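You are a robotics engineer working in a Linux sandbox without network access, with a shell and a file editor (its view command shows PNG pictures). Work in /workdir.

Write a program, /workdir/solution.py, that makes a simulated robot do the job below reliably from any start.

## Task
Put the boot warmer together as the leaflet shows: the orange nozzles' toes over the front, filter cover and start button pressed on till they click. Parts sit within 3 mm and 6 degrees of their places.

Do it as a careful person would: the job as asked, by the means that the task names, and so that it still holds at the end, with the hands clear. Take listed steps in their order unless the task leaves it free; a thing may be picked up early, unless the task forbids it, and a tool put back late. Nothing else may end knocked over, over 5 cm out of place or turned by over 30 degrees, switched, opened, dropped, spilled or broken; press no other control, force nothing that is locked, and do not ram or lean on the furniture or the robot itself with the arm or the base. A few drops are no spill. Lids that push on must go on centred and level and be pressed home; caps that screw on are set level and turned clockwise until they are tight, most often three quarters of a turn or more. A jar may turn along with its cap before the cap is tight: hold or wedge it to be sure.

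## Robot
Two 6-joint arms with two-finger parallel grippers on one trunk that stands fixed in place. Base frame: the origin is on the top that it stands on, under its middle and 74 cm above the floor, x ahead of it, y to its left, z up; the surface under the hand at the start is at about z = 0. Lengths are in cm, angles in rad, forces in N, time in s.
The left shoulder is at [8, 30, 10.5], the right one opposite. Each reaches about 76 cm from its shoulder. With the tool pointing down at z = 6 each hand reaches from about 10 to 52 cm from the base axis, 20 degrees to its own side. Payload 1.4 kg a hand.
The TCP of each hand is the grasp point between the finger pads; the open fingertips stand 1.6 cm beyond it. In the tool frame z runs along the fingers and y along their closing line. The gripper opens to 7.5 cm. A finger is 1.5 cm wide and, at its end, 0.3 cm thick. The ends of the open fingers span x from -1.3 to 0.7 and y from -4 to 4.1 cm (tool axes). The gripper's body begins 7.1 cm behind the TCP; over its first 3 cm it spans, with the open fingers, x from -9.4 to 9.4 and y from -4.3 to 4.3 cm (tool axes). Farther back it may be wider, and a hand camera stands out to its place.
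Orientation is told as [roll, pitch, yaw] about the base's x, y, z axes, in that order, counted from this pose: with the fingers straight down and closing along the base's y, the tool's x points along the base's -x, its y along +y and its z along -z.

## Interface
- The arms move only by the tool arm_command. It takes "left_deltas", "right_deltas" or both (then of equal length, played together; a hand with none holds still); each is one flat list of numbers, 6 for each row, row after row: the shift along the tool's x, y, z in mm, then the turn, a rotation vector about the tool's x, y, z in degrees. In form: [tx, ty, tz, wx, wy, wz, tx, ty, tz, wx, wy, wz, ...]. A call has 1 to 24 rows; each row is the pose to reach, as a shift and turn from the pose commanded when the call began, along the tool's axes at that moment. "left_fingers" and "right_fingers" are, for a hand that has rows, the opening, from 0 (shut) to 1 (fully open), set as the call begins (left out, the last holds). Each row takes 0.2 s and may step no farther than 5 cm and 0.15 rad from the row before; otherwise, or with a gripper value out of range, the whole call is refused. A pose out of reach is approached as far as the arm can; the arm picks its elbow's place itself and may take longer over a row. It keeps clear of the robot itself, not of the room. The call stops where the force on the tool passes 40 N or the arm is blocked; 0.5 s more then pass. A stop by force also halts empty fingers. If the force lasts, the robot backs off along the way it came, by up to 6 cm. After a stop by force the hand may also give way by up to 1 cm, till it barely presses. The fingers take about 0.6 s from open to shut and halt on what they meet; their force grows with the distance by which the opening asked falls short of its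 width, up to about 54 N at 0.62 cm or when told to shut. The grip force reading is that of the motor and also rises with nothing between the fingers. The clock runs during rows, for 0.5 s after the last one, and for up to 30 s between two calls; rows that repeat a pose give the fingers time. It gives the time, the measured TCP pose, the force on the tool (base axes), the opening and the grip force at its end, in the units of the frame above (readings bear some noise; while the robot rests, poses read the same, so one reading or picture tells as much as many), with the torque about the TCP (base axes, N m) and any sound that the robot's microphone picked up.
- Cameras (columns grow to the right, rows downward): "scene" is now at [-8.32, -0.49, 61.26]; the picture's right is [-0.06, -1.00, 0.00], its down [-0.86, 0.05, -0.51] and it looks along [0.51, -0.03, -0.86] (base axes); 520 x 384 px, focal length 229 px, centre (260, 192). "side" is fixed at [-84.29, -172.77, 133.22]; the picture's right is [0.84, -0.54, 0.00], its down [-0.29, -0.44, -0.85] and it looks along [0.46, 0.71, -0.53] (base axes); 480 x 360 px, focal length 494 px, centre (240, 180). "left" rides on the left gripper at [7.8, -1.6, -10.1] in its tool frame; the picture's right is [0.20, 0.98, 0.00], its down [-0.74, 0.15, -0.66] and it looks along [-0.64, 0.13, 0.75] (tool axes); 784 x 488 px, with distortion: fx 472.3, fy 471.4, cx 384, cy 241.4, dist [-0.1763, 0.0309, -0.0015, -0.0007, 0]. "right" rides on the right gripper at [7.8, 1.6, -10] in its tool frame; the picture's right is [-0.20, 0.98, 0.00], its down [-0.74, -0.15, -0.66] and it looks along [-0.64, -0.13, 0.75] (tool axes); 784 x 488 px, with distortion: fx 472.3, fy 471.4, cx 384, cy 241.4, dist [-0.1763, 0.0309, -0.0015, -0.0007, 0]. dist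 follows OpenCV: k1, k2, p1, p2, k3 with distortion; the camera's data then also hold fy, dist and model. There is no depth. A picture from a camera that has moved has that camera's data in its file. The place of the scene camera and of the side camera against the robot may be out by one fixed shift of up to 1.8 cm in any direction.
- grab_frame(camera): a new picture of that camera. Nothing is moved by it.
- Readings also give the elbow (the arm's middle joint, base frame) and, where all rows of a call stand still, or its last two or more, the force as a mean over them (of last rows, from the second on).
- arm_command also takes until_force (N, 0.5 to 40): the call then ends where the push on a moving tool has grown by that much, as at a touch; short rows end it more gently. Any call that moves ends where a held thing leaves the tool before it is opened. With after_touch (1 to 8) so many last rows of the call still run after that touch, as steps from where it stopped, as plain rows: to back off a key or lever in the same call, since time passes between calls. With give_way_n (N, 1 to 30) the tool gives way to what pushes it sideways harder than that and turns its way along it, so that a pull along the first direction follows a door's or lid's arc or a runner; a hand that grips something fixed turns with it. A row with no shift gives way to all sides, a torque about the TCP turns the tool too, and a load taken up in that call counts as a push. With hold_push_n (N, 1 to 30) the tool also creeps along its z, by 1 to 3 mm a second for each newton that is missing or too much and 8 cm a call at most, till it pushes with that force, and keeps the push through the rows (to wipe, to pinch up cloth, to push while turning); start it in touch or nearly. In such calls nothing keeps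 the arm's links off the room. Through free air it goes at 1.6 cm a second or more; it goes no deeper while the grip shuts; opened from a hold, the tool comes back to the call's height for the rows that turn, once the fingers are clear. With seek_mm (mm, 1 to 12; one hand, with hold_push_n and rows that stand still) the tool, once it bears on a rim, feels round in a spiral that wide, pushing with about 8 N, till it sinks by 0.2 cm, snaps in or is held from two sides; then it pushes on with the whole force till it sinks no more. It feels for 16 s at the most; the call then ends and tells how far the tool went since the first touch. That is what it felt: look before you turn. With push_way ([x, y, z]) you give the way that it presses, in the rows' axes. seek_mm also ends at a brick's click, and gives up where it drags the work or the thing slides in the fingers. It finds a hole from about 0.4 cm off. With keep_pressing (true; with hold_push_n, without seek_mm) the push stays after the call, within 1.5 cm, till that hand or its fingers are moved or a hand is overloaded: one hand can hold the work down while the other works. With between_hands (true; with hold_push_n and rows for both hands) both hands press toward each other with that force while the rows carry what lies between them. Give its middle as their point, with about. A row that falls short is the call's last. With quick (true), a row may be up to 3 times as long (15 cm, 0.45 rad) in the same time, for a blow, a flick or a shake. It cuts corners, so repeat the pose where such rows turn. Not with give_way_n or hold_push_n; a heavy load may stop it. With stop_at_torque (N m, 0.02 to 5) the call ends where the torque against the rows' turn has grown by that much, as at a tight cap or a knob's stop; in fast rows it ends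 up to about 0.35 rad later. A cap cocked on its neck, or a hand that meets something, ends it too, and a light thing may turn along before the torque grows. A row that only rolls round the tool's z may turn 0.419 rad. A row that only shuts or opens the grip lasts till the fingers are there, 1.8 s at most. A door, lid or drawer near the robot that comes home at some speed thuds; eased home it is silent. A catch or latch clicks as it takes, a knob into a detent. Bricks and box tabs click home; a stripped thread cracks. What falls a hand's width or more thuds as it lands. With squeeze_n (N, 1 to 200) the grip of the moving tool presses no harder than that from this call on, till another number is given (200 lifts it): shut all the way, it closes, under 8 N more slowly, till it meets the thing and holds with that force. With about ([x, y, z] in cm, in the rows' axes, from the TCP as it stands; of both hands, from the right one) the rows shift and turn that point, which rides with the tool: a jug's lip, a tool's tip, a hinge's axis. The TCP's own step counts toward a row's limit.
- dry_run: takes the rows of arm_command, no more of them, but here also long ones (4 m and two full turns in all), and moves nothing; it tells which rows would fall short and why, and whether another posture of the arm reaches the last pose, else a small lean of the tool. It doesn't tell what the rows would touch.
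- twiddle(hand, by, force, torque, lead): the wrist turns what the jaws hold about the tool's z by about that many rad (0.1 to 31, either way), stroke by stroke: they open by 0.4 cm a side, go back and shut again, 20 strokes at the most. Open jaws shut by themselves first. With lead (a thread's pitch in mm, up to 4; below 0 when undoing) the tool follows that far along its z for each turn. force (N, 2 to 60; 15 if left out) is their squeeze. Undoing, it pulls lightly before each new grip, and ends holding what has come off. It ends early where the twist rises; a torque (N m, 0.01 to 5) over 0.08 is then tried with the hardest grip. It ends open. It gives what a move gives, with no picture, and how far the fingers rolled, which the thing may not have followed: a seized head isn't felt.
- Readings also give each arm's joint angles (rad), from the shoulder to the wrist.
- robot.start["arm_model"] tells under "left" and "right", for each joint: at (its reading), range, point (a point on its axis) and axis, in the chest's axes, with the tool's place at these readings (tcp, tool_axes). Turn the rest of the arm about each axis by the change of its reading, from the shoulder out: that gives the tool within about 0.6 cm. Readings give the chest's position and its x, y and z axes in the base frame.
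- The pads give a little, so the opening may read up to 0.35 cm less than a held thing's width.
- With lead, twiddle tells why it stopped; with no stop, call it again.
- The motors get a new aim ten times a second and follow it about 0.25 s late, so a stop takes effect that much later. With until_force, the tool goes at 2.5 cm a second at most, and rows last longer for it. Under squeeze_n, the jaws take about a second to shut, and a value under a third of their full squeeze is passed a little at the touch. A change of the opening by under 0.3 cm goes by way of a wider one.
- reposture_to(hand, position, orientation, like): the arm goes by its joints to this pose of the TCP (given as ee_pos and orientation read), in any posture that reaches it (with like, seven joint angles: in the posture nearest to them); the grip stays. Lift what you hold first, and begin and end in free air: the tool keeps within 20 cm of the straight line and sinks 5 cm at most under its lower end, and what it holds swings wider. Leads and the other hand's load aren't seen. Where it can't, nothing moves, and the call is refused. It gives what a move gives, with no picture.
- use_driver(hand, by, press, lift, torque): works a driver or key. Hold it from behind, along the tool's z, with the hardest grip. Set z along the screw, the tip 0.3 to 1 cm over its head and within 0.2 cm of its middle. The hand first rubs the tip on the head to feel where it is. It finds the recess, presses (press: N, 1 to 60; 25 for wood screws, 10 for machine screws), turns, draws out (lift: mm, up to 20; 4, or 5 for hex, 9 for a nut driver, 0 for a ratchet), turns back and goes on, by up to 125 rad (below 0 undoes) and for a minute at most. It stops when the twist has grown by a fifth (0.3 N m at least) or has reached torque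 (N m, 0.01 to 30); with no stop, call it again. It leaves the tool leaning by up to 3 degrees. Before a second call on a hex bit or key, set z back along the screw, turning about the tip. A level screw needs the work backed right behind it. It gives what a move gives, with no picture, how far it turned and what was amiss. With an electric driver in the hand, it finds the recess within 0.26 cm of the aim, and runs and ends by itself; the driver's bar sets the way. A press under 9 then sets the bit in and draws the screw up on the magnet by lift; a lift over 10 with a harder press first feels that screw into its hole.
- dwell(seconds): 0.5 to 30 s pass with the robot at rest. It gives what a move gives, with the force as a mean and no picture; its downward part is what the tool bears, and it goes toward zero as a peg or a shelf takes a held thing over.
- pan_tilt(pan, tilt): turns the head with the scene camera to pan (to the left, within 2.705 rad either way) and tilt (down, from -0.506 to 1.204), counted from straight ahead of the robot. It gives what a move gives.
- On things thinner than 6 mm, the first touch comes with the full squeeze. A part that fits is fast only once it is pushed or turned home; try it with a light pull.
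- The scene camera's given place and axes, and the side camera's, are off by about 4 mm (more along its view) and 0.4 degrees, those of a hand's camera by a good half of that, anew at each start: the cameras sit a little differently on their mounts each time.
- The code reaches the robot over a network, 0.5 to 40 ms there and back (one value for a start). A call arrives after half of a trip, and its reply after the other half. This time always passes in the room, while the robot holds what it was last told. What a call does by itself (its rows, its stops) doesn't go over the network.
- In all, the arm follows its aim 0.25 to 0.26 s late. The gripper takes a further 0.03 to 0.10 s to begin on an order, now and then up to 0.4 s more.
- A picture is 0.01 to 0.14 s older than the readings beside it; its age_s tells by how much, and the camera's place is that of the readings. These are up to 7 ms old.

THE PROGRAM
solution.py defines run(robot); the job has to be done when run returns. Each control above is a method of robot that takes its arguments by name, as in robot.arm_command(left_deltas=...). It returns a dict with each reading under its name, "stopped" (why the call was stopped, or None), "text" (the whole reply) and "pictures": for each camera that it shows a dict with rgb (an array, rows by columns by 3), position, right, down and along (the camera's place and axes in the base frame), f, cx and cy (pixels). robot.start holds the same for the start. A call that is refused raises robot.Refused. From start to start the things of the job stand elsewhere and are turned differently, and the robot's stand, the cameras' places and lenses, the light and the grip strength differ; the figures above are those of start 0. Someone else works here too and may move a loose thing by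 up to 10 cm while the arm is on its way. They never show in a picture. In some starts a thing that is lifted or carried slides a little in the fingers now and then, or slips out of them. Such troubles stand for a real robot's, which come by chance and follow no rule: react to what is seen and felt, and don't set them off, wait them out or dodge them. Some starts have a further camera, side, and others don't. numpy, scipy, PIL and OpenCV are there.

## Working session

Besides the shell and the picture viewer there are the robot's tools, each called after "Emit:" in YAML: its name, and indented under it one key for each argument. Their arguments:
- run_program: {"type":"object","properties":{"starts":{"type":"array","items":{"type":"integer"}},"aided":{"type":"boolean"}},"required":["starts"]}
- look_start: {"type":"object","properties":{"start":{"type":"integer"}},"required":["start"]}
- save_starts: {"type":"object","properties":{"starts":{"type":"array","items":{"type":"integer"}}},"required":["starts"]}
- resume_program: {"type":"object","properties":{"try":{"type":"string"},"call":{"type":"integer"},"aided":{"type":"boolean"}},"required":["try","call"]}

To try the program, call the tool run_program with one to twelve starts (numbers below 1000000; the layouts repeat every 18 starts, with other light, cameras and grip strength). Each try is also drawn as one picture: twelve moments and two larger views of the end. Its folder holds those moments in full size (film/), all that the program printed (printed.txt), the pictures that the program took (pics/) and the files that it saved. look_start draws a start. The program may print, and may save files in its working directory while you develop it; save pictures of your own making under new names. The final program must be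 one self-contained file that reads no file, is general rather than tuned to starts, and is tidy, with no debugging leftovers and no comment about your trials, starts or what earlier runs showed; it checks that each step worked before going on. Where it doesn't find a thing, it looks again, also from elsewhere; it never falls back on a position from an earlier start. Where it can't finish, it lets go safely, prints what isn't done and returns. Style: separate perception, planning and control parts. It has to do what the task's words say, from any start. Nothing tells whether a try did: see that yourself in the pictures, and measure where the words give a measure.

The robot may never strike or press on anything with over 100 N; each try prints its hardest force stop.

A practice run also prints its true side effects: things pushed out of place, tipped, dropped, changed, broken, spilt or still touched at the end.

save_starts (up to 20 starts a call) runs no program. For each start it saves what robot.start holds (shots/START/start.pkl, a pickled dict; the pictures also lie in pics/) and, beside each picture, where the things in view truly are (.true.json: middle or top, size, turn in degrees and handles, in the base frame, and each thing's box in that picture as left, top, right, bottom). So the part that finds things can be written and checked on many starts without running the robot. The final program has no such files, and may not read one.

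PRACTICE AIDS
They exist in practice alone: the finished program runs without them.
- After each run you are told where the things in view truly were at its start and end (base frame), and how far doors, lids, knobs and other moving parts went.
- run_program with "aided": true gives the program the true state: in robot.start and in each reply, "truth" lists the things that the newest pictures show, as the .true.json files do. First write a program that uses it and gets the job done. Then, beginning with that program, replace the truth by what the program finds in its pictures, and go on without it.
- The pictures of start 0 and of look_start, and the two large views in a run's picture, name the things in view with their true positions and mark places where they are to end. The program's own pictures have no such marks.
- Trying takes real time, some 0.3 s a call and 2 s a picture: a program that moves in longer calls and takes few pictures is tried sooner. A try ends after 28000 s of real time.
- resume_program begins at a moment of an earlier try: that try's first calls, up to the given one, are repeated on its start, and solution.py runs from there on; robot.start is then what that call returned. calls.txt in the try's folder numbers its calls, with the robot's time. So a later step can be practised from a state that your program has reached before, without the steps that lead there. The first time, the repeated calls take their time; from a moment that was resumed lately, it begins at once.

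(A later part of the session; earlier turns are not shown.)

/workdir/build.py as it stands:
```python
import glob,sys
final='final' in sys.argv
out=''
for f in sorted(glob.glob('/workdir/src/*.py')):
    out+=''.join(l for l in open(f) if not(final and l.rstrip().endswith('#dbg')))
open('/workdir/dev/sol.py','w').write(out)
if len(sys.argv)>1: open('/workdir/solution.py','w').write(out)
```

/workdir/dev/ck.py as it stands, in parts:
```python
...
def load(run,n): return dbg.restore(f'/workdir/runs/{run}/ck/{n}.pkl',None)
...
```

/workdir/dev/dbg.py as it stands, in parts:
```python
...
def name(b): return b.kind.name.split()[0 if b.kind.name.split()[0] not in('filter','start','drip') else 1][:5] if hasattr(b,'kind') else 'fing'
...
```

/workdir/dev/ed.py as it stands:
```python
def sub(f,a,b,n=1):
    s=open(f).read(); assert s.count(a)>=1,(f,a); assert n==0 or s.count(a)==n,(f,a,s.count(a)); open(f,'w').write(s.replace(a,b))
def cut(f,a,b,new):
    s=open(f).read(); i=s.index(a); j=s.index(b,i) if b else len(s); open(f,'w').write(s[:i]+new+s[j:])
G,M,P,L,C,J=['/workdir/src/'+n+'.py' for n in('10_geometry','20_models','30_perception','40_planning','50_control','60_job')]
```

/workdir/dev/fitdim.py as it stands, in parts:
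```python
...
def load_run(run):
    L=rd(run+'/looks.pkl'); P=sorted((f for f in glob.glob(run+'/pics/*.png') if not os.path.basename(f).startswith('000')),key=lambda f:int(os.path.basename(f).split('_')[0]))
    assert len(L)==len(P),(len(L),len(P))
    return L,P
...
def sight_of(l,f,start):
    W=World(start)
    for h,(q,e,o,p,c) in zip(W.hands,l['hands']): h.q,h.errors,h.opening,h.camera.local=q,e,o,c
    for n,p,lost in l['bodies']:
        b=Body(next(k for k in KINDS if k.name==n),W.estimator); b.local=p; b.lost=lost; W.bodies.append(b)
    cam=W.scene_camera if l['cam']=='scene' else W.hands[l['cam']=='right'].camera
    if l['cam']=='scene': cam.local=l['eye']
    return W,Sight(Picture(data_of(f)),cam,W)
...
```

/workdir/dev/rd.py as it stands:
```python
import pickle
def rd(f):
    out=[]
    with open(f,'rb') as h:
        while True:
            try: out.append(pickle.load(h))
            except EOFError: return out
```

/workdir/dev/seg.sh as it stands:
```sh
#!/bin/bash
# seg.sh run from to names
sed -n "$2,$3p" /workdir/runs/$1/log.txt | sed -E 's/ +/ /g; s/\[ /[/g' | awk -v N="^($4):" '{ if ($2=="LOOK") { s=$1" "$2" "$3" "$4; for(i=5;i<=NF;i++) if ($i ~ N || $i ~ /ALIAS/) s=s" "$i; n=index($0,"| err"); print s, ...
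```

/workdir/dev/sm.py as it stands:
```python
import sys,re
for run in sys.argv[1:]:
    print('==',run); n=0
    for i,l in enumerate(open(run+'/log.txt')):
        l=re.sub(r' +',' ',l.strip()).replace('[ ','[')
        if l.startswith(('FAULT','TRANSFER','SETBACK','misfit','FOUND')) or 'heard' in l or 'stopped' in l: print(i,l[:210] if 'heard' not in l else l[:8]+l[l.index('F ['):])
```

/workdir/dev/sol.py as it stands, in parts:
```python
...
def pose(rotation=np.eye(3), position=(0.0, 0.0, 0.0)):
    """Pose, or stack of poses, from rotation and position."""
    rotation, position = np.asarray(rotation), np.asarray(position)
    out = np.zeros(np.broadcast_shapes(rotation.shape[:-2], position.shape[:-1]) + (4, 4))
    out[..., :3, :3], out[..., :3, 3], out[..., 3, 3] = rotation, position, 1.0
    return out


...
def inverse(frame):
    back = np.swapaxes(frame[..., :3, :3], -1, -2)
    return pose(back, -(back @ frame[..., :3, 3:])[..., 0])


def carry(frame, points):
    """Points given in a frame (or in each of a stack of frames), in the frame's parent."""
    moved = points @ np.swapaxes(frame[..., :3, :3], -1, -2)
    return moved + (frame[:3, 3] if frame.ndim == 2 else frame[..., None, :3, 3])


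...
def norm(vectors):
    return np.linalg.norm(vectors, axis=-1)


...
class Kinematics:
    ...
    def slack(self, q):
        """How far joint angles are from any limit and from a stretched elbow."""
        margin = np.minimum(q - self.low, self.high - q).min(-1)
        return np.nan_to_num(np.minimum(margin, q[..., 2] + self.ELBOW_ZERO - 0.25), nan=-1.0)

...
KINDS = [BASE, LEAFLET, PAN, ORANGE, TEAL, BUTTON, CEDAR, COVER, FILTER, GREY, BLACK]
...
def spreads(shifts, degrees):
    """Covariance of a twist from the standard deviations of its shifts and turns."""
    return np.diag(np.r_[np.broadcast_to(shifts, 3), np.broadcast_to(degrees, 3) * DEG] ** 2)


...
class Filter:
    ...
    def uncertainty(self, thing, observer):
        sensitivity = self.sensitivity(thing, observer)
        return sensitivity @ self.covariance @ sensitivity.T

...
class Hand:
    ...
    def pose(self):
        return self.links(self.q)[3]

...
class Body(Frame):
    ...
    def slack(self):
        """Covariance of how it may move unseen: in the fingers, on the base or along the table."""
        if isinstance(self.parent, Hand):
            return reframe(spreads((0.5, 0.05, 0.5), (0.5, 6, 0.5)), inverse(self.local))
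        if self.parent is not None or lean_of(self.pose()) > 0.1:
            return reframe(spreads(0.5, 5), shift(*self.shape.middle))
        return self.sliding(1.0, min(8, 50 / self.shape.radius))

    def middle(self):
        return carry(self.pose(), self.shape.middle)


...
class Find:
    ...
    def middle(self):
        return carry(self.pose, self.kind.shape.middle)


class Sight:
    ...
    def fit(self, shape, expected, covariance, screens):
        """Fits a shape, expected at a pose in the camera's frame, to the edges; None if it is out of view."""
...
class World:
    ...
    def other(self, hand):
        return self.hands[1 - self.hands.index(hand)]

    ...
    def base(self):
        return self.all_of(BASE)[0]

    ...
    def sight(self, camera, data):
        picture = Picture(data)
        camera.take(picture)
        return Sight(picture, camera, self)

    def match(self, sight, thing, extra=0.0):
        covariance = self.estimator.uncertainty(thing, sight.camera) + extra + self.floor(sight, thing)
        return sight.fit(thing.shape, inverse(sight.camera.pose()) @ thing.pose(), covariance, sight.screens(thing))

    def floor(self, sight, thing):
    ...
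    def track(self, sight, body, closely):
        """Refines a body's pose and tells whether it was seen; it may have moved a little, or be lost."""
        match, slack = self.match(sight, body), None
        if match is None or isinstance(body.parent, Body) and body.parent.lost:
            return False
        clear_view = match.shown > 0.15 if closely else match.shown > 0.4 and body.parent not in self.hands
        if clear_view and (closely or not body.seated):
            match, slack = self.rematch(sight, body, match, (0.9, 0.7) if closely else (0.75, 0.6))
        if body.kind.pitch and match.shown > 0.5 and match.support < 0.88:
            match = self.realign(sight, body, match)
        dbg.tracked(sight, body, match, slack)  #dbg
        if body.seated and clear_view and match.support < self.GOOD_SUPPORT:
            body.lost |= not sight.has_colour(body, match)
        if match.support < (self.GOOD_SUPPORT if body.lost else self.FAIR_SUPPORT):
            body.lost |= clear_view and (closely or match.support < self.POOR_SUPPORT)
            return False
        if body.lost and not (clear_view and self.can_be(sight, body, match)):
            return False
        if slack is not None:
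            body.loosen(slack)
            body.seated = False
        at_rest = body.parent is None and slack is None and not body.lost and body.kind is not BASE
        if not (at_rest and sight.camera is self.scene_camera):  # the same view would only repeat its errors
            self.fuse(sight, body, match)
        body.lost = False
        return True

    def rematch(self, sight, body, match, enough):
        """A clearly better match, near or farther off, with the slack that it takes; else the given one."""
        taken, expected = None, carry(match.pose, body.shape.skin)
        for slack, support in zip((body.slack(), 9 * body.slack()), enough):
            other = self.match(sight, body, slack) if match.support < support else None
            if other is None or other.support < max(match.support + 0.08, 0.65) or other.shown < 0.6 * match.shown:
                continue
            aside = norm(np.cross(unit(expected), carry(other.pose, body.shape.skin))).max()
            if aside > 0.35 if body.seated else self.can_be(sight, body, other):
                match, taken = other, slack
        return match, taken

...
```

View /workdir/v/a.png

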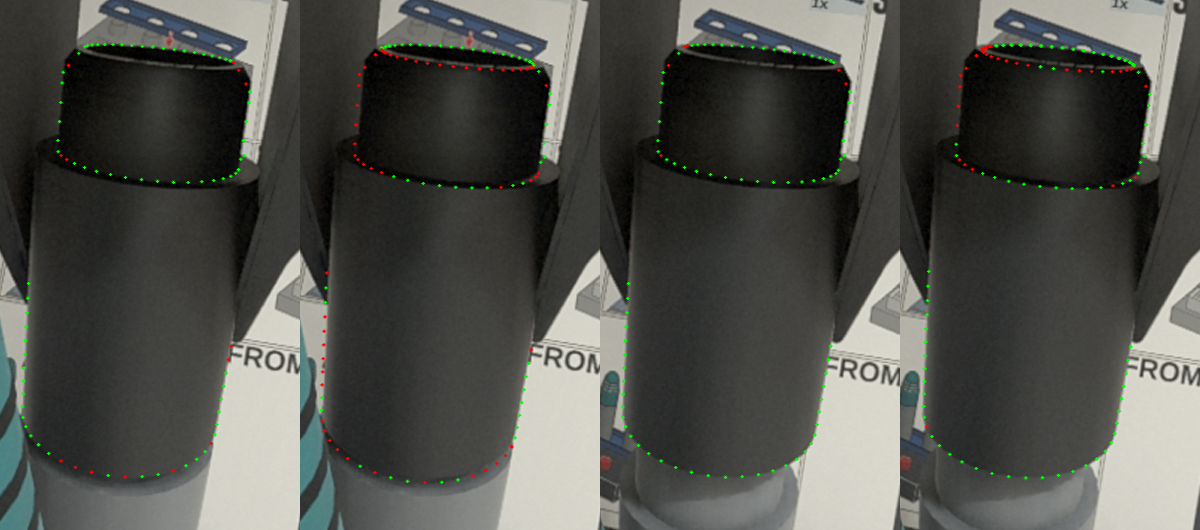

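```bash
cd /workdir/dev; python3 - <<'E'
from ed import *
sub(P,'''        covariance = self.estimator.uncertainty(thing, sight.camera) + extra + self.floor(sight, thing)
        return sight.fit(thing.shape, inverse(sight.camera.pose()) @ thing.pose(), covariance, sight.screens(thing))
''','''        """Fits a thing within its uncertainty; a search that ends clearly worse than it began is undone."""
        expected, floor, screens = inverse(sight.camera.pose()) @ thing.pose(), self.floor(sight, thing), sight.screens(thing)
        found = sight.fit(thing.shape, expected, self.estimator.uncertainty(thing, sight.camera) + extra + floor, screens)
        plain = sight.fit(thing.shape, expected, floor, screens) if found and found.support < 0.85 else None
        return plain if plain and plain.support > max(found.support + 0.08, 0.65) else found
''')
E
cd ..; for r in 162 167 168 169; do python3 dev/sm.py runs/025_start$r | grep -v misfit | grep -B2 -A2 SETBACK | cut -c1-200; echo; done
```

```text
443 TRANSFER orange nozzle left at [24.9 16.4 0. ] -> table [35.6 41.1 0. ] lean 0 tilt 10 wide 5.7 cost 3.5 real 916s
463 TRANSFER orange nozzle left at [36. 41.7 0. ] -> slot [23. -16.8 19.8] lean 0 tilt 50 wide 5.7 cost 0.5 real 962s
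473 SETBACK the left arm cannot reach that far
477 TRANSFER orange nozzle left at [35.9 41.4 2.7] -> table [32.6 12.9 0. ] lean 0 tilt 44 wide 5.7 cost 6.0 real 980s
489 TRANSFER orange nozzle left at [32.8 12.6 0. ] -> slot [23. -16.8 19.8] lean 0 tilt 50 wide 5.7 cost 2.0 real 1004s
521 TRANSFER orange nozzle right at [31.3 -44.3 0. ] -> table [36. -37.3 0. ] lean 0 tilt 0 wide 5.7 cost 4.1 real 1082s
541 TRANSFER orange nozzle right at [36.1 -37.3 0. ] -> slot [44.2 -12.5 19.9] lean 0 tilt 40 wide 7.5 cost 0.9 real 1123s
544 SETBACK the orange nozzle is not where it was
548 FOUND orang[31.3 -38.7 3.2]t0 MISSING []
549 TRANSFER orange nozzle right at [31.4 -39.9 0. ] -> slot [44.2 -12.5 19.9] lean 0 tilt 40 wide 7.5 cost 2.5 real 1149s

47 FOUND black[14.4 -2.7 3.7]t0 cover[20.6 -64.5 1.9]t0 MISSING []
48 TRANSFER cedar cartridge right at [57.2 -55.3 0. ] -> slot [24. -26. 5.4] lean 0 tilt 40 wide 4.6 cost 0.6 real 142s
53 SETBACK the cedar cartridge has moved
57 TRANSFER cedar cartridge right at [60.4 -61.7 0. ] -> slot [24. -26.1 5.4] lean 0 tilt 50 wide 4.6 cost 2.8 real 160s
126 SETBACK the cedar cartridge does not go in
132 TRANSFER cedar cartridge right at [22.2 -25.2 12.5] -> table [36. 27. 0.] lean 0 tilt 51 wide 4.6 cost 6.2 real 301s
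145 TRANSFER air filter right at [30.1 -50.5 0. ] -> slot [19.6 -26.7 5.4] lean 0 tilt 20 wide 5.4 cost 0.2 real 328s

46 FOUND grey[61.3 41.7 5.2]t0 black[41.1 -37.2 3.6]t0 MISSING []
47 TRANSFER air filter right at [32.7 -16.5 0. ] -> slot [22. -5.7 5.4] lean 0 tilt 10 wide 5.4 cost 0.0 real 129s
52 SETBACK the air filter is not where it was
56 FOUND air[27. -17.2 1.5]t0 MISSING []
57 TRANSFER air filter left at [27. -17.2 -0. ] -> slot [22. -5.7 5.4] lean 0 tilt 30 wide 5.4 cost 0.1 real 158s

414 TRANSFER orange nozzle left at [36.6 -25.2 0. ] -> slot [40.2 16.5 19.8] lean 0 tilt 50 wide 5.7 cost 0.5 real 909s
444 TRANSFER orange nozzle left at [18.8 34.6 0. ] -> table [19.1 -5.4 0. ] lean 0 tilt 10 wide 5.7 cost 4.7 real 980s
453 SETBACK the left arm was held up
457 TRANSFER orange nozzle left at [18.7 34.5 0. ] -> table [18. 1.3 0. ] lean 0 tilt 0 wide 7.5 cost 5.8 real 1006s
480 TRANSFER orange nozzle right at [18. 1.1 0. ] -> slot [40.3 -5. 19.8] lean 0 tilt 50 wide 5.7 cost 0.8 real 1063s
```

```bash
cd /workdir; dev/seg.sh 025_start167 57 135 'cedar|base' 200
```

```text
#49 LOOK 17 scene base:0.94/0.9 cedar:0.88/1.0 | err base[0.12 -0.15 -0.14]t0/0.1
TRANSFER cedar cartridge right at [60.4 -61.7 0. ] -> slot [24. -26.1 5.4] lean 0 tilt 50 wide 4.6 cost 2.8 real 160s
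#50 110 r n15 [55.75 -57.75 7.25] lag [-0.25 0.15 -0.02] [0.1 0.3 0.4] F [-2 1 0] o4.6 g0 {'fingers': 0.61} 
#51 LOOK 18 right cedar:0.95/1.0 | err base[0.12 -0.15 -0.14]t0/0.1
#52 112 r n5 [58.5 -59.72 4.78] lag [-0.17 0.21 0.07] [0.2 0.1 -0.2] F [-3 2 -1] o4.6 g0 
#53 LOOK 19 right cedar:0.89/1.0 | err base[0.12 -0.15 -0.14]t0/0.1
#54 114 r n4 [59.85 -61.18 3.26] lag [-0.05 0.12 0.25] [0.1 -0.2 -0.1] F [-5 3 0] o4.6 g0 
#55 115 r n2 [59.86 -61.17 3.3 ] lag [0.11 0.08 0.46] [-0.3 -0.5 -0.1] F [2 -1 1] o4.6 g0 
#56 116 r n2 [59.63 -61.15 2.94] lag [0.04 0.05 0.3 ] [-0.2 -0.3 -0.1] F [-2 2 1] o4.6 g0 
#57 118 r n3 [59.64 -61.18 2.73] lag [0.05 0.02 0.09] [-0.2 -0.2 -0. ] F [2 -1 0] o2.29 g35 {'n': 40, 'fingers': 0.0} 
#58 119 r n4 [59.46 -61.17 5.48] lag [-0.14 0.03 -0.66] [0.2 0.6 -0.2] F [-13 8 -3] o2.29 g35 
#59 LOOK 20 right cedar:0.99/0.6 | err base[0.12 -0.15 -0.14]t0/0.1 cedar[-0.13 -0.21 -0.06]t1/1.7
#60 124 r n20 [23.35 -25.7 12.16] lag [0.11 0.05 0.08] [0.3 -0.1 0.4] F [3 -1 1] o2.29 g35 
#61 131 l n22 [26.42 -8.06 18.32] lag [0.19 -0. 0.02] [-0.2 -0.3 0.5] F [-2 3 -2] o7.49 g0 {'fingers': 1.0} 
#62 LOOK 21 right base:0.92/0.4 cedar:0.82/0.7* | err base[0.1 -0.14 -0.14]t0/0.1 cedar[-0.41 0.24 0.2 ]t2/3.8
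#63 LOOK 22 left base:0.93/0.7 cedar:0.33/0.4 | err base[0.1 -0.14 -0.14]t0/0.1 cedar[-0.41 0.24 0.2 ]t2/3.8
#64 133 r n3 [23.32 -25.97 11.16] lag [-0.07 0.02 0.05] [0. 0.3 0.5] F [2 -1 0] o2.29 g35 
#65 134 r n2 [23.39 -25.97 10.22] lag [-0.18 -0. 0.05] [0. 0.4 0.4] F [-2 0 2] o2.29 g35 
#66 LOOK 23 right base:0.88/0.6 cedar:0.72/0.7 | err base[0.11 -0.15 -0.14]t0/0.1 cedar[-0.41 0.21 0.07]t2/0.3
#67 LOOK 24 left base:0.92/0.7 cedar:0.19/0.4 | err base[0.11 -0.15 -0.14]t0/0.1 cedar[-0.41 0.22 0.07]t2/0.3
#68 136 r n5 [23.92 -25.71 9.7 ] lag [0.25 0.24 0.79] [0.3 -1.1 0.1] F [-1 0 6] o2.29 g35 
#69 138 r n4 [23.94 -25.81 9.67] lag [0.71 0.42 1.46] [0.9 -3.1 -0.2] F [-4 1 9] o2.29 g35 
#70 139 r n2 [24.01 -25.79 9.74] lag [0.08 0.02 0.07] [0.2 -0.4 -0.1] F [-2 0 0] o2.29 g35 
#71 140 r n2 [23.92 -25.84 10.51] lag [-0.01 -0.03 -0.12] [0. -0.1 -0. ] F [0 -1 -2] o2.29 g35 
#72 LOOK 25 right base:0.91/0.5 cedar:0.88/0.7 | err base[0.13 -0.14 -0.14]t0/0.1 cedar[-0.35 0.19 0.07]t4/2.6
#73 LOOK 26 left base:0.91/0.7 cedar:0.46/0.4 | err base[0.12 -0.14 -0.14]t0/0.1 cedar[-0.36 0.19 0.07]t4/2.6
#74 142 r n2 [23.49 -25.9 10.19] lag [-0.02 -0.01 -0.09] [-0.2 -0. 0.2] F [-1 0 -2] o2.29 g35 
#75 LOOK 27 right base:0.88/0.6 cedar:0.75/0.7 | err base[0.14 -0.14 -0.14]t0/0.1 cedar[-0.37 0.17 0.08]t2/0.0
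#76 LOOK 28 left base:0.91/0.7 cedar:0.29/0.4 | err base[0.12 -0.14 -0.14]t0/0.1 cedar[-0.38 0.17 0.08]t2/0.0
#77 144 r n5 [23.87 -25.79 9.76] lag [0.39 0.14 0.76] [0.1 -1.4 -0. ] F [1 -3 1] o2.29 g34 
#78 146 r n4 [23.91 -25.93 9.71] lag [0.82 0.18 1.48] [0.6 -3.2 -0.3] F [-1 2 9] o2.29 g35 
#79 146 r n2 [23.98 -25.91 9.82] lag [0.08 0.03 0.11] [0.1 -0.3 -0.1] F [0 0 0] o2.29 g35 
#80 147 r n2 [23.82 -26. 10.45] lag [-0.08 -0.05 -0.13] [-0.3 0.1 0.2] F [0 -2 -3] o2.29 g35 
#81 LOOK 29 right base:0.90/0.6 cedar:0.82/0.6 | err base[0.14 -0.14 -0.14]t0/0.1 cedar[-0.34 0.14 0.06]t3/1.9
#82 LOOK 30 left base:0.91/0.7 cedar:0.43/0.4 | err base[0.13 -0.13 -0.14]t0/0.1 cedar[-0.35 0.14 0.06]t3/1.9
#83 149 r n2 [23.68 -25.86 10.25] lag [0.01 0.02 -0.1 ] [-0.2 -0.3 -0. ] F [0 0 -1] o2.29 g34 
#84 LOOK 31 right base:0.89/0.6 cedar:0.74/0.7 | err base[0.13 -0.13 -0.14]t0/0.1 cedar[-0.31 0.25 0.11]t2/0.8
#85 LOOK 32 left base:0.92/0.7 cedar:0.33/0.4 | err base[0.12 -0.13 -0.14]t0/0.1 cedar[-0.42 0.25 0.11]t2/0.8
#86 151 r n2 [23.58 -26.08 10.08] lag [-0.07 -0.03 -0.07] [-0.4 0. 0. ] F [-1 2 0] o2.29 g34 
#87 153 r n5 [24.16 -25.9 9.85] lag [0.46 0.12 0.8 ] [0.4 -1.7 -0.1] F [0 2 6] o2.29 g35 
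#88 154 r n4 [24.18 -25.95 9.72] lag [1.01 0.22 1.52] [0.8 -3.6 -0.3] F [-1 -1 7] o2.29 g35 
#89 155 r n2 [24.23 -25.91 9.8 ] lag [0.06 0.05 0.09] [-0. -0.3 -0. ] F [1 -4 -3] o2.29 g34 
#90 156 r n2 [24.16 -26.02 10.52] lag [-0.01 -0.05 -0.09] [-0.2 -0.2 0. ] F [1 -2 -2] o2.29 g35 
#91 LOOK 33 right base:0.89/0.5 cedar:0.79/0.7 | err base[0.12 -0.12 -0.14]t0/0.1 cedar[-0.35 0.23 0.06]t3/2.2
#92 LOOK 34 left base:0.92/0.7 cedar:0.44/0.4 | err base[0.12 -0.13 -0.14]t0/0.1 cedar[-0.35 0.22 0.06]t3/2.2
#93 158 r n2 [23.36 -25.86 10.08] lag [-0.03 -0.07 -0.16] [0. -0.1 0.1] F [1 -7 -4] o2.29 g35 
#94 LOOK 35 right base:0.89/0.6 cedar:0.72/0.7 | err base[0.13 -0.12 -0.14]t0/0.1 cedar[-0.41 0.21 0.11]t1/0.6
#95 LOOK 36 left base:0.92/0.7 cedar:0.24/0.4 | err base[0.13 -0.13 -0.14]t0/0.1 cedar[-0.31 0.21 0.12]t1/0.6
#96 161 r n5 [23.8 -25.63 9.81] lag [0.4 0.16 0.74] [0.5 -1.5 -0.2] F [0 1 4] o2.29 g35 
#97 162 r n4 [23.86 -25.71 9.75] lag [0.89 0.34 1.51] [1. -3.6 -0.7] F [-1 3 9] o2.29 g35 
#98 163 r n2 [23.97 -25.7 9.92] lag [0.12 0.01 0.18] [0.4 -0.6 -0.2] F [-1 4 4] o2.29 g35 
#99 164 r n2 [23.87 -25.72 10.45] lag [0.03 -0.02 -0.05] [0.1 -0.3 -0.2] F [-1 -1 -1] o2.29 g35 
#100 LOOK 37 right base:0.89/0.6 cedar:0.79/0.6 | err base[0.12 -0.15 -0.14]t0/0.1 cedar[-0.32 0.18 0.11]t3/2.0
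#101 LOOK 38 left base:0.92/0.7 cedar:0.42/0.4 | err base[0.13 -0.14 -0.14]t0/0.1 cedar[-0.32 0.18 0.11]t3/2.0
#102 166 r n2 [23.52 -25.79 10.16] lag [0. -0.02 -0.05] [-0.1 -0.4 -0. ] F [1 -5 -2] o2.29 g34 
#103 LOOK 39 right base:0.89/0.6 cedar:0.84/0.7 | err base[0.13 -0.12 -0.14]t0/0.1 cedar[-0.36 0.25 0.11]t2/0.5
#104 LOOK 40 left base:0.92/0.7 cedar:0.35/0.4 | err base[0.13 -0.13 -0.14]t0/0.1 cedar[-0.36 0.25 0.21]t2/0.5
#105 169 r n5 [24.11 -25.65 9.87] lag [0.53 0.11 0.88] [0.3 -1.9 -0.4] F [-3 3 4] o2.29 g35 
#106 170 r n4 [24.08 -25.7 9.73] lag [1.06 0.25 1.61] [1. -4.1 -0.8] F [-1 1 8] o2.29 g34 
#107 171 r n2 [24.15 -25.63 9.79] lag [0.08 0.07 0.07] [0.1 -0.2 0.2] F [0 -1 1] o2.29 g34 
#108 172 r n2 [24.03 -25.71 10.46] lag [-0.04 -0. -0.15] [-0. -0. 0.1] F [-1 -1 -1] o2.29 g35 
#109 LOOK 41 right base:0.89/0.6 cedar:0.79/0.6 | err base[0.11 -0.14 -0.14]t0/0.1 cedar[-0.37 0.14 0.04]t3/2.2
#110 LOOK 42 left base:0.92/0.7 cedar:0.28/0.4 | err base[0.13 -0.15 -0.14]t0/0.1 cedar[-0.36 0.13 0.04]t3/2.2
#111 174 r n2 [23.37 -26.12 10.2 ] lag [-0.07 -0.08 -0.12] [-0.3 -0. 0.1] F [0 2 0] o2.29 g35 
#112 LOOK 43 right base:0.89/0.5 cedar:0.76/0.7 | err base[0.12 -0.18 -0.14]t0/0.1 cedar[-0.29 0.12 0.08]t2/0.5
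#113 LOOK 44 left base:0.92/0.7 cedar:0.29/0.4 | err base[0.13 -0.17 -0.14]t0/0.1 cedar[-0.29 0.13 0.08]t2/0.4
#114 177 r n5 [23.76 -25.84 9.7 ] lag [0.33 0.14 0.62] [0.1 -1.2 -0.1] F [1 1 4] o2.29 g34 
#115 178 r n4 [23.85 -26. 9.68] lag [0.8 0.24 1.29] [0.7 -2.7 -0.3] F [-1 2 8] o2.29 g35 
#116 179 r n2 [23.88 -25.9 9.72] lag [0.03 0.1 0.03] [0.3 -0.3 -0.2] F [-1 -1 0] o2.29 g35 
#117 180 r n2 [23.79 -25.97 10.53] lag [-0.06 0.04 -0.16] [0.1 -0. -0.3] F [-1 -2 -3] o2.29 g35 
SETBACK the cedar cartridge does not go in
CHECKPOINT 117
#118 181 r n3 [23.77 -25.94 10.54] lag [-0.07 0.07 -0.15] [0.2 -0.1 -0.1] F [0 -2 -1] o2.29 g35 {'n': 40, 'fingers': 0.0} 
#119 186 l n22 [32.67 43.29 39.92] lag [0.06 -0.06 -0.05] [0.2 0.3 -0.3] F [2 0 2] o7.49 g0 
#120 188 r n8 [21.62 -25.05 15.38] lag [-0.02 0.08 -0.15] [0.3 0.1 0.2] F [1 -1 -2] o2.29 g35 
#121 LOOK 45 scene base:0.93/0.5 | err base[0.13 -0.17 -0.14]t0/0.1 cedar[-0.29 0.32 -0. ]t3/1.8
TRANSFER cedar cartridge right at [22.2 -25.2 12.5] -> table [36. 27. 0.] lean 0 tilt 51 wide 4.6 cost 6.2 real 301s
#122 193 r n19 [35.68 26.46 6.43] lag [0. -0.09 -0.02] [-0.2 0.3 -0.4] F [-4 -11 -2] o2.29 g35 
#123 LOOK 46 right cedar:0.77/0.6 | err base[0.13 -0.17 -0.14]t0/0.1 cedar[-0.39 -0.45 -0.2 ]t1/0.3
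```

```bash
cd /workdir; dev/seg.sh 025_start169 444 458 'orang' 200; echo; dev/seg.sh 025_start162 463 478 'orang' 200
```

```text
#397 LOOK 143 scene orang:0.90/1.0 orang:0.97/0.8 | err base[0.13 0.09 -0.15]t0/0.0
TRANSFER orange nozzle left at [18.8 34.6 0. ] -> table [19.1 -5.4 0. ] lean 0 tilt 10 wide 5.7 cost 4.7 real 980s
#398 673 l n16 [19.93 34.46 11.96] lag [0.23 0.04 0.16] [-0. -0.4 0.4] F [-1 0 0] o5.72 g0 {'fingers': 0.76} 
#399 LOOK 144 left orang:0.93/0.7 | err base[0.12 0.1 -0.15]t0/0.0
#400 675 l n5 [18.56 34.36 7.95] lag [-0.12 -0.11 0.16] [-0.3 0.3 0.3] F [2 0 0] o5.72 g0 
#401 LOOK 145 left orang:0.91/1.0 | err base[0.12 0.1 -0.15]t0/0.0
#402 676 l n4 [18.63 34.52 6.17] lag [0. 0. 0.] [0. 0. 0.] F [0 -1 1] o5.72 g0 
#403 677 l n2 [18.62 34.52 6.17] lag [0. 0. 0.] [0. 0. 0.] F [1 1 1] o5.72 g0 
#404 678 l n2 [18.62 34.52 6.17] lag [0. 0. 0.] [0. 0. 0.] F [-1 0 1] o5.72 g0 
#405 679 l n2 [18.62 34.52 6.17] lag [0. 0. 0.] [0. 0. 0.] F [1 -1 1] o5.72 g0 
SETBACK the left arm was held up
CHECKPOINT 405
#406 684 l n21 [34.75 43.36 36.5 ] lag [-0.14 -0.15 -0.03] [0.3 -0.1 -0.2] F [0 1 0] o5.72 g0 
#407 LOOK 146 scene orang:0.90/1.0 orang:0.96/0.8 | err base[0.13 0.1 -0.15]t0/0.0
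TRANSFER orange nozzle left at [18.7 34.5 0. ] -> table [18. 1.3 0. ] lean 0 tilt 0 wide 7.5 cost 5.8 real 1006s

#411 LOOK 144 scene orang:0.90/1.0 orang:0.95/1.0* | err base[0.24 -0.13 -0.14]t0/0.1
TRANSFER orange nozzle left at [36. 41.7 0. ] -> slot [23. -16.8 19.8] lean 0 tilt 50 wide 5.7 cost 0.5 real 962s
#412 663 l n12 [31.17 38.97 9.58] lag [0.06 0.08 0.18] [0.1 0.2 -0.1] F [0 -1 2] o5.74 g0 {'fingers': 0.76} 
#413 LOOK 145 left orang:0.79/0.8 | err base[0.24 -0.12 -0.14]t0/0.1
#414 664 l n4 [33.22 39.88 6.9 ] lag [0.04 0.1 0.21] [0.3 0.1 0.2] F [-1 0 1] o5.74 g0 
#415 LOOK 146 left orang:0.81/0.9 | err base[0.24 -0.13 -0.13]t0/0.1
#416 666 l n4 [34.86 40.74 5.08] lag [-0.1 -0.06 0.01] [0.3 0.3 0.2] F [-2 -1 0] o5.74 g0 
#417 667 l n2 [35.02 40.96 5.19] lag [-0.13 -0.02 -0.02] [-0. 0.1 0. ] F [0 0 0] o5.74 g0 
#418 669 l n3 [35.04 40.98 5.23] lag [-0.11 -0. 0.02] [-0. 0.2 0. ] F [-1 0 0] o3.53 g32 {'n': 40, 'fingers': 0.0} 
#419 670 l n4 [35.03 40.95 8.29] lag [-0.13 -0.02 -0.41] [-0.2 0.7 -0.1] F [-2 -1 -2] o3.53 g32 
#420 LOOK 147 left orang:0.74/0.7 | err base[0.24 -0.13 -0.13]t0/0.1 orang[-0.06 -0.01 -0. ]t6/5.7
SETBACK the left arm cannot reach that far
CHECKPOINT 420
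#421 672 l n3 [35.06 40.92 8.32] lag [-0.1 -0.05 -0.38] [-0.2 0.7 -0.1] F [1 -1 -2] o3.53 g32 {'n': 40, 'fingers': 0.0} 
#422 LOOK 148 scene orang:0.46/0.2 orang:0.88/1.0 | err base[0.24 -0.13 -0.13]t0/0.1 orang[-0.24 -0.08 -0.06]t6/5.7
TRANSFER orange nozzle left at [35.9 41.4 2.7] -> table [32.6 12.9 0. ] lean 0 tilt 44 wide 5.7 cost 6.0 real 980s
```

```bash
cd /workdir/dev; python3 t_crop.py cedar 025_start167:19 025_start167:20 025_start167:21 025_start167:22 025_start167:25 025_start167:26 025_start167:27
```

```text
(no output)
```

View /workdir/v/a.png

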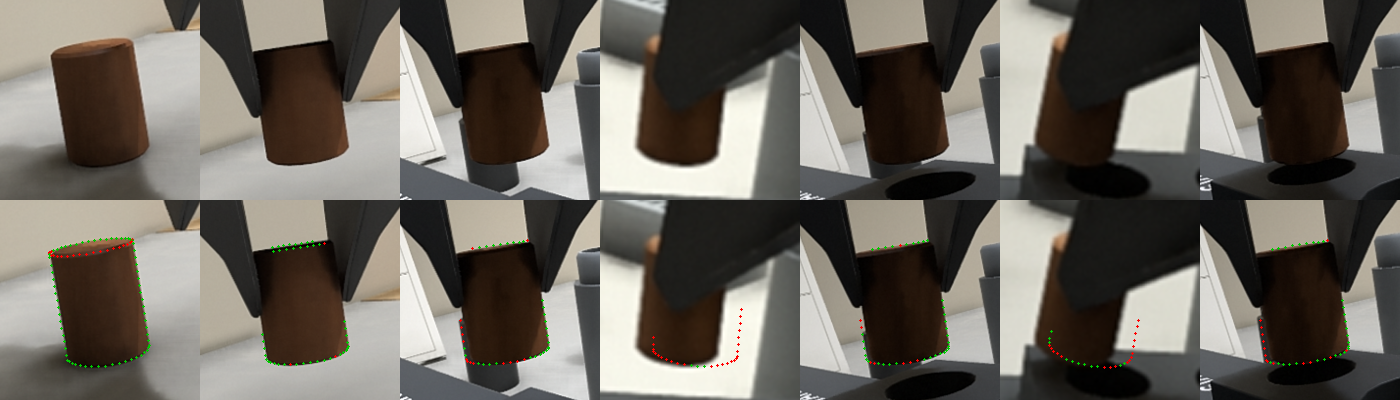

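```bash
cd /workdir/dev; python3 ../build.py; cat > t_sec.py <<'E'
from fitdim import *
dbg.LOG[0]=open('/dev/null','w')
start=pickle.load(open('/workdir/shots/0/start.pkl','rb'))
inv={v:k for k,v in dbg.NAME.items()}
tot=0
for run in sorted(glob.glob('/workdir/runs/02[345]_*')):
    try: L,Pp=load_run(run)
    except AssertionError: continue
    for l,f in zip(L,Pp):
        if l['cam']=='scene' or not l['truth']: continue
        o=l['hands'][l['cam']=='left']; tcp=o[3][:3,3]
        if tcp[2]>27 and o[2]>7.2: continue
        c=[i for i,(n,p,lost) in enumerate(l['bodies']) if n not in('base','leaflet','drip pan') and norm(carry(p,next(k for k in KINDS if k.name==n).shape.middle)-tcp)<3.5]
        if not c: continue
        W,s=sight_of(l,f,start); b=W.bodies[c[0]]; H=W.hands[l['cam']=='left']; H.held=b; P=b.pose(); b.parent=H; b.local=inverse(H.pose())@P
        E=inverse(s.camera.pose())@b.pose(); m=s.fit(b.shape,E,0.02*b.slack()+W.floor(s,b),s.screens(b)); tot+=1
        if m is None or m.support>0.7: continue
        r=s.fit(b.shape,E,b.slack()+spreads(.1,.3)+W.floor(s,b),s.screens(b))
        T=l['truth']; tb=[t for t in T if t['name']=='boot warmer base']; ts=[t for t in T if t['name']==inv[b.kind.name]]
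        if r is None or not ts or not tb: continue
        t=min(ts,key=lambda t:norm(b.middle()-t['centre'])); off=W.base.middle()-tb[0]['centre']; off[2]=0
        e0=b.middle()-t['centre']-off; e1=carry(s.camera.pose()@r.pose,b.shape.middle)-t['centre']-off
        print(run[-12:],l['n'],b.kind.name[:6],f'{m.support:.2f}/{m.shown:.2f} -> {r.support:.2f}/{r.shown:.2f}',np.round(e0,2),np.round(e1,2),flush=True)
print(tot)
E
cd /workdir; python3 build.py; cd dev; timeout 560 python3 t_sec.py
```

```text
023_start160 239 start  0.07/0.19 -> 0.97/0.23 [0.05 0.01 0.33] [ 0.05 -0.05  0.  ]
023_start161 20 air fi 0.64/0.68 -> 0.68/0.68 [ 0.95  0.45 -0.48] [ 0.92  0.49 -0.52]
024_start146 23 cedar  0.54/0.28 -> 0.58/0.45 [ 0.07  0.04 -0.1 ] [0.16 0.7  0.6 ]
024_start146 30 air fi 0.68/0.73 -> 0.71/0.69 [ 0.07  0.13 -0.17] [ 0.02 -0.09 -0.85]
024_start146 32 air fi 0.47/0.61 -> 0.37/0.80 [ 0.09  0.21 -0.23] [ 0.41  1.54 -0.39]
024_start146 45 air fi 0.60/0.33 -> 0.95/0.31 [ 0.08 -0.06 -0.13] [ 0.04 -0.04  0.  ]
024_start160 36 air fi 0.66/0.63 -> 0.84/0.63 [-0.06 -0.07 -0.12] [-0.07 -0.05  0.04]
024_start161 23 air fi 0.69/0.53 -> 0.70/0.59 [ 0.78  0.3  -0.41] [ 0.76  0.29 -0.25]
024_start161 27 air fi 0.11/0.78 -> 0.38/0.78 [ 0.93  0.27 -0.96] [ 0.58  0.09 -1.25]
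025_start164 23 cedar  0.63/0.29 -> 0.41/0.31 [ 0.05  0.07 -0.04] [0.14 0.37 0.3 ]
025_start164 34 air fi 0.61/0.29 -> 0.63/0.32 [ 0.06 -0.09  0.17] [0.12 0.25 0.16]
025_start164 133 orange 0.23/0.83 -> 0.61/0.78 [-0.13 -0.08  0.05] [-0.5  -1.35 -0.11]
025_start164 135 orange 0.32/0.82 -> 0.78/0.93 [-0.05 -0.04  0.01] [ 0.22  1.65 -0.64]
025_start166 25 air fi 0.66/0.51 -> 0.94/0.57 [ 0.11 -0.02  0.04] [ 0.01 -0.02  0.02]
025_start166 31 air fi 0.59/0.51 -> 0.95/0.58 [ 0.09 -0.04  0.01] [-0.01 -0.05 -0.01]
025_start167 22 cedar  0.35/0.42 -> 0.97/0.52 [-0.51  0.37  0.2 ] [-0.08  0.17  0.08]
025_start167 24 cedar  0.25/0.40 -> 0.97/0.54 [-0.51  0.36  0.07] [-0.05  0.14  0.03]
025_start167 26 cedar  0.43/0.40 -> 0.95/0.54 [-0.48  0.32  0.07] [-0.06  0.12  0.  ]
025_start167 28 cedar  0.30/0.40 -> 0.99/0.33 [-0.5   0.31  0.08] [-0.07  0.12 -0.26]
025_start167 30 cedar  0.42/0.40 -> 0.95/0.54 [-0.47  0.28  0.06] [-0.08  0.08  0.01]
025_start167 32 cedar  0.38/0.40 -> 0.97/0.54 [-0.54  0.37  0.11] [-0.09  0.17  0.06]
025_start167 34 cedar  0.48/0.40 -> 0.93/0.54 [-0.47  0.35  0.06] [-0.06  0.14  0.03]
025_start167 36 cedar  0.26/0.40 -> 0.98/0.54 [-0.44  0.33  0.12] [-0.02  0.14  0.05]
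025_start167 38 cedar  0.42/0.40 -> 0.71/0.58 [-0.45  0.33  0.11] [-0.01  0.16 -0.62]
025_start167 40 cedar  0.32/0.40 -> 0.78/0.56 [-0.49  0.38  0.21] [-0.07  0.2  -0.41]
025_start167 42 cedar  0.34/0.40 -> 0.96/0.54 [-0.49  0.28  0.04] [-0.08  0.08 -0.01]
025_start167 44 cedar  0.27/0.39 -> 0.89/0.42 [-0.41  0.3   0.08] [-0.01  0.12 -0.32]
025_start167 64 cedar  0.23/0.56 -> 0.99/0.57 [-0.29  0.22  0.13] [0.02 0.01 0.05]
376
```

```bash
cd /workdir/dev; python3 - <<'E'
from ed import *
sub(P,'''        clear_view = match.shown > 0.15 if closely else match.shown > 0.4 and body.parent not in self.hands
        if clear_view and (closely or not body.seated):
            match, slack = self.rematch(sight, body, match, (0.9, 0.7) if closely else (0.75, 0.6))
''','''        held = body.parent in self.hands
        clear_view = match.shown > 0.15 if closely else match.shown > 0.4 and not held
        if clear_view and (closely or not body.seated):
            match, slack = self.rematch(sight, body, match, (0.9, 0.7) if closely else (0.75, 0.6), 0.65)
        elif held and match.shown > 0.25 and sight.camera is not self.scene_camera:
            match, slack = self.rematch(sight, body, match, (0.7,), 0.9)
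''')
sub(P,'''    def rematch(self, sight, body, match, enough):
        """A clearly better match, near or farther off, with the slack that it takes; else the given one."""
''','''    def rematch(self, sight, body, match, enough, least):
        """A clearly better match, near or farther off, with the slack that it takes; else the given one.

        Each search is made unless the support is enough for it, and its match must have the least support.
        """
''')
sub(P,"other.support < max(match.support + 0.08, 0.65) or other.shown","other.support < max(match.support + 0.08, least) or other.shown")
E
cd ..; python3 build.py dev; ls dev/exp.py dev/faults.json
```

```text
ls: cannot access 'dev/exp.py': No such file or directory
ls: cannot access 'dev/faults.json': No such file or directory
```

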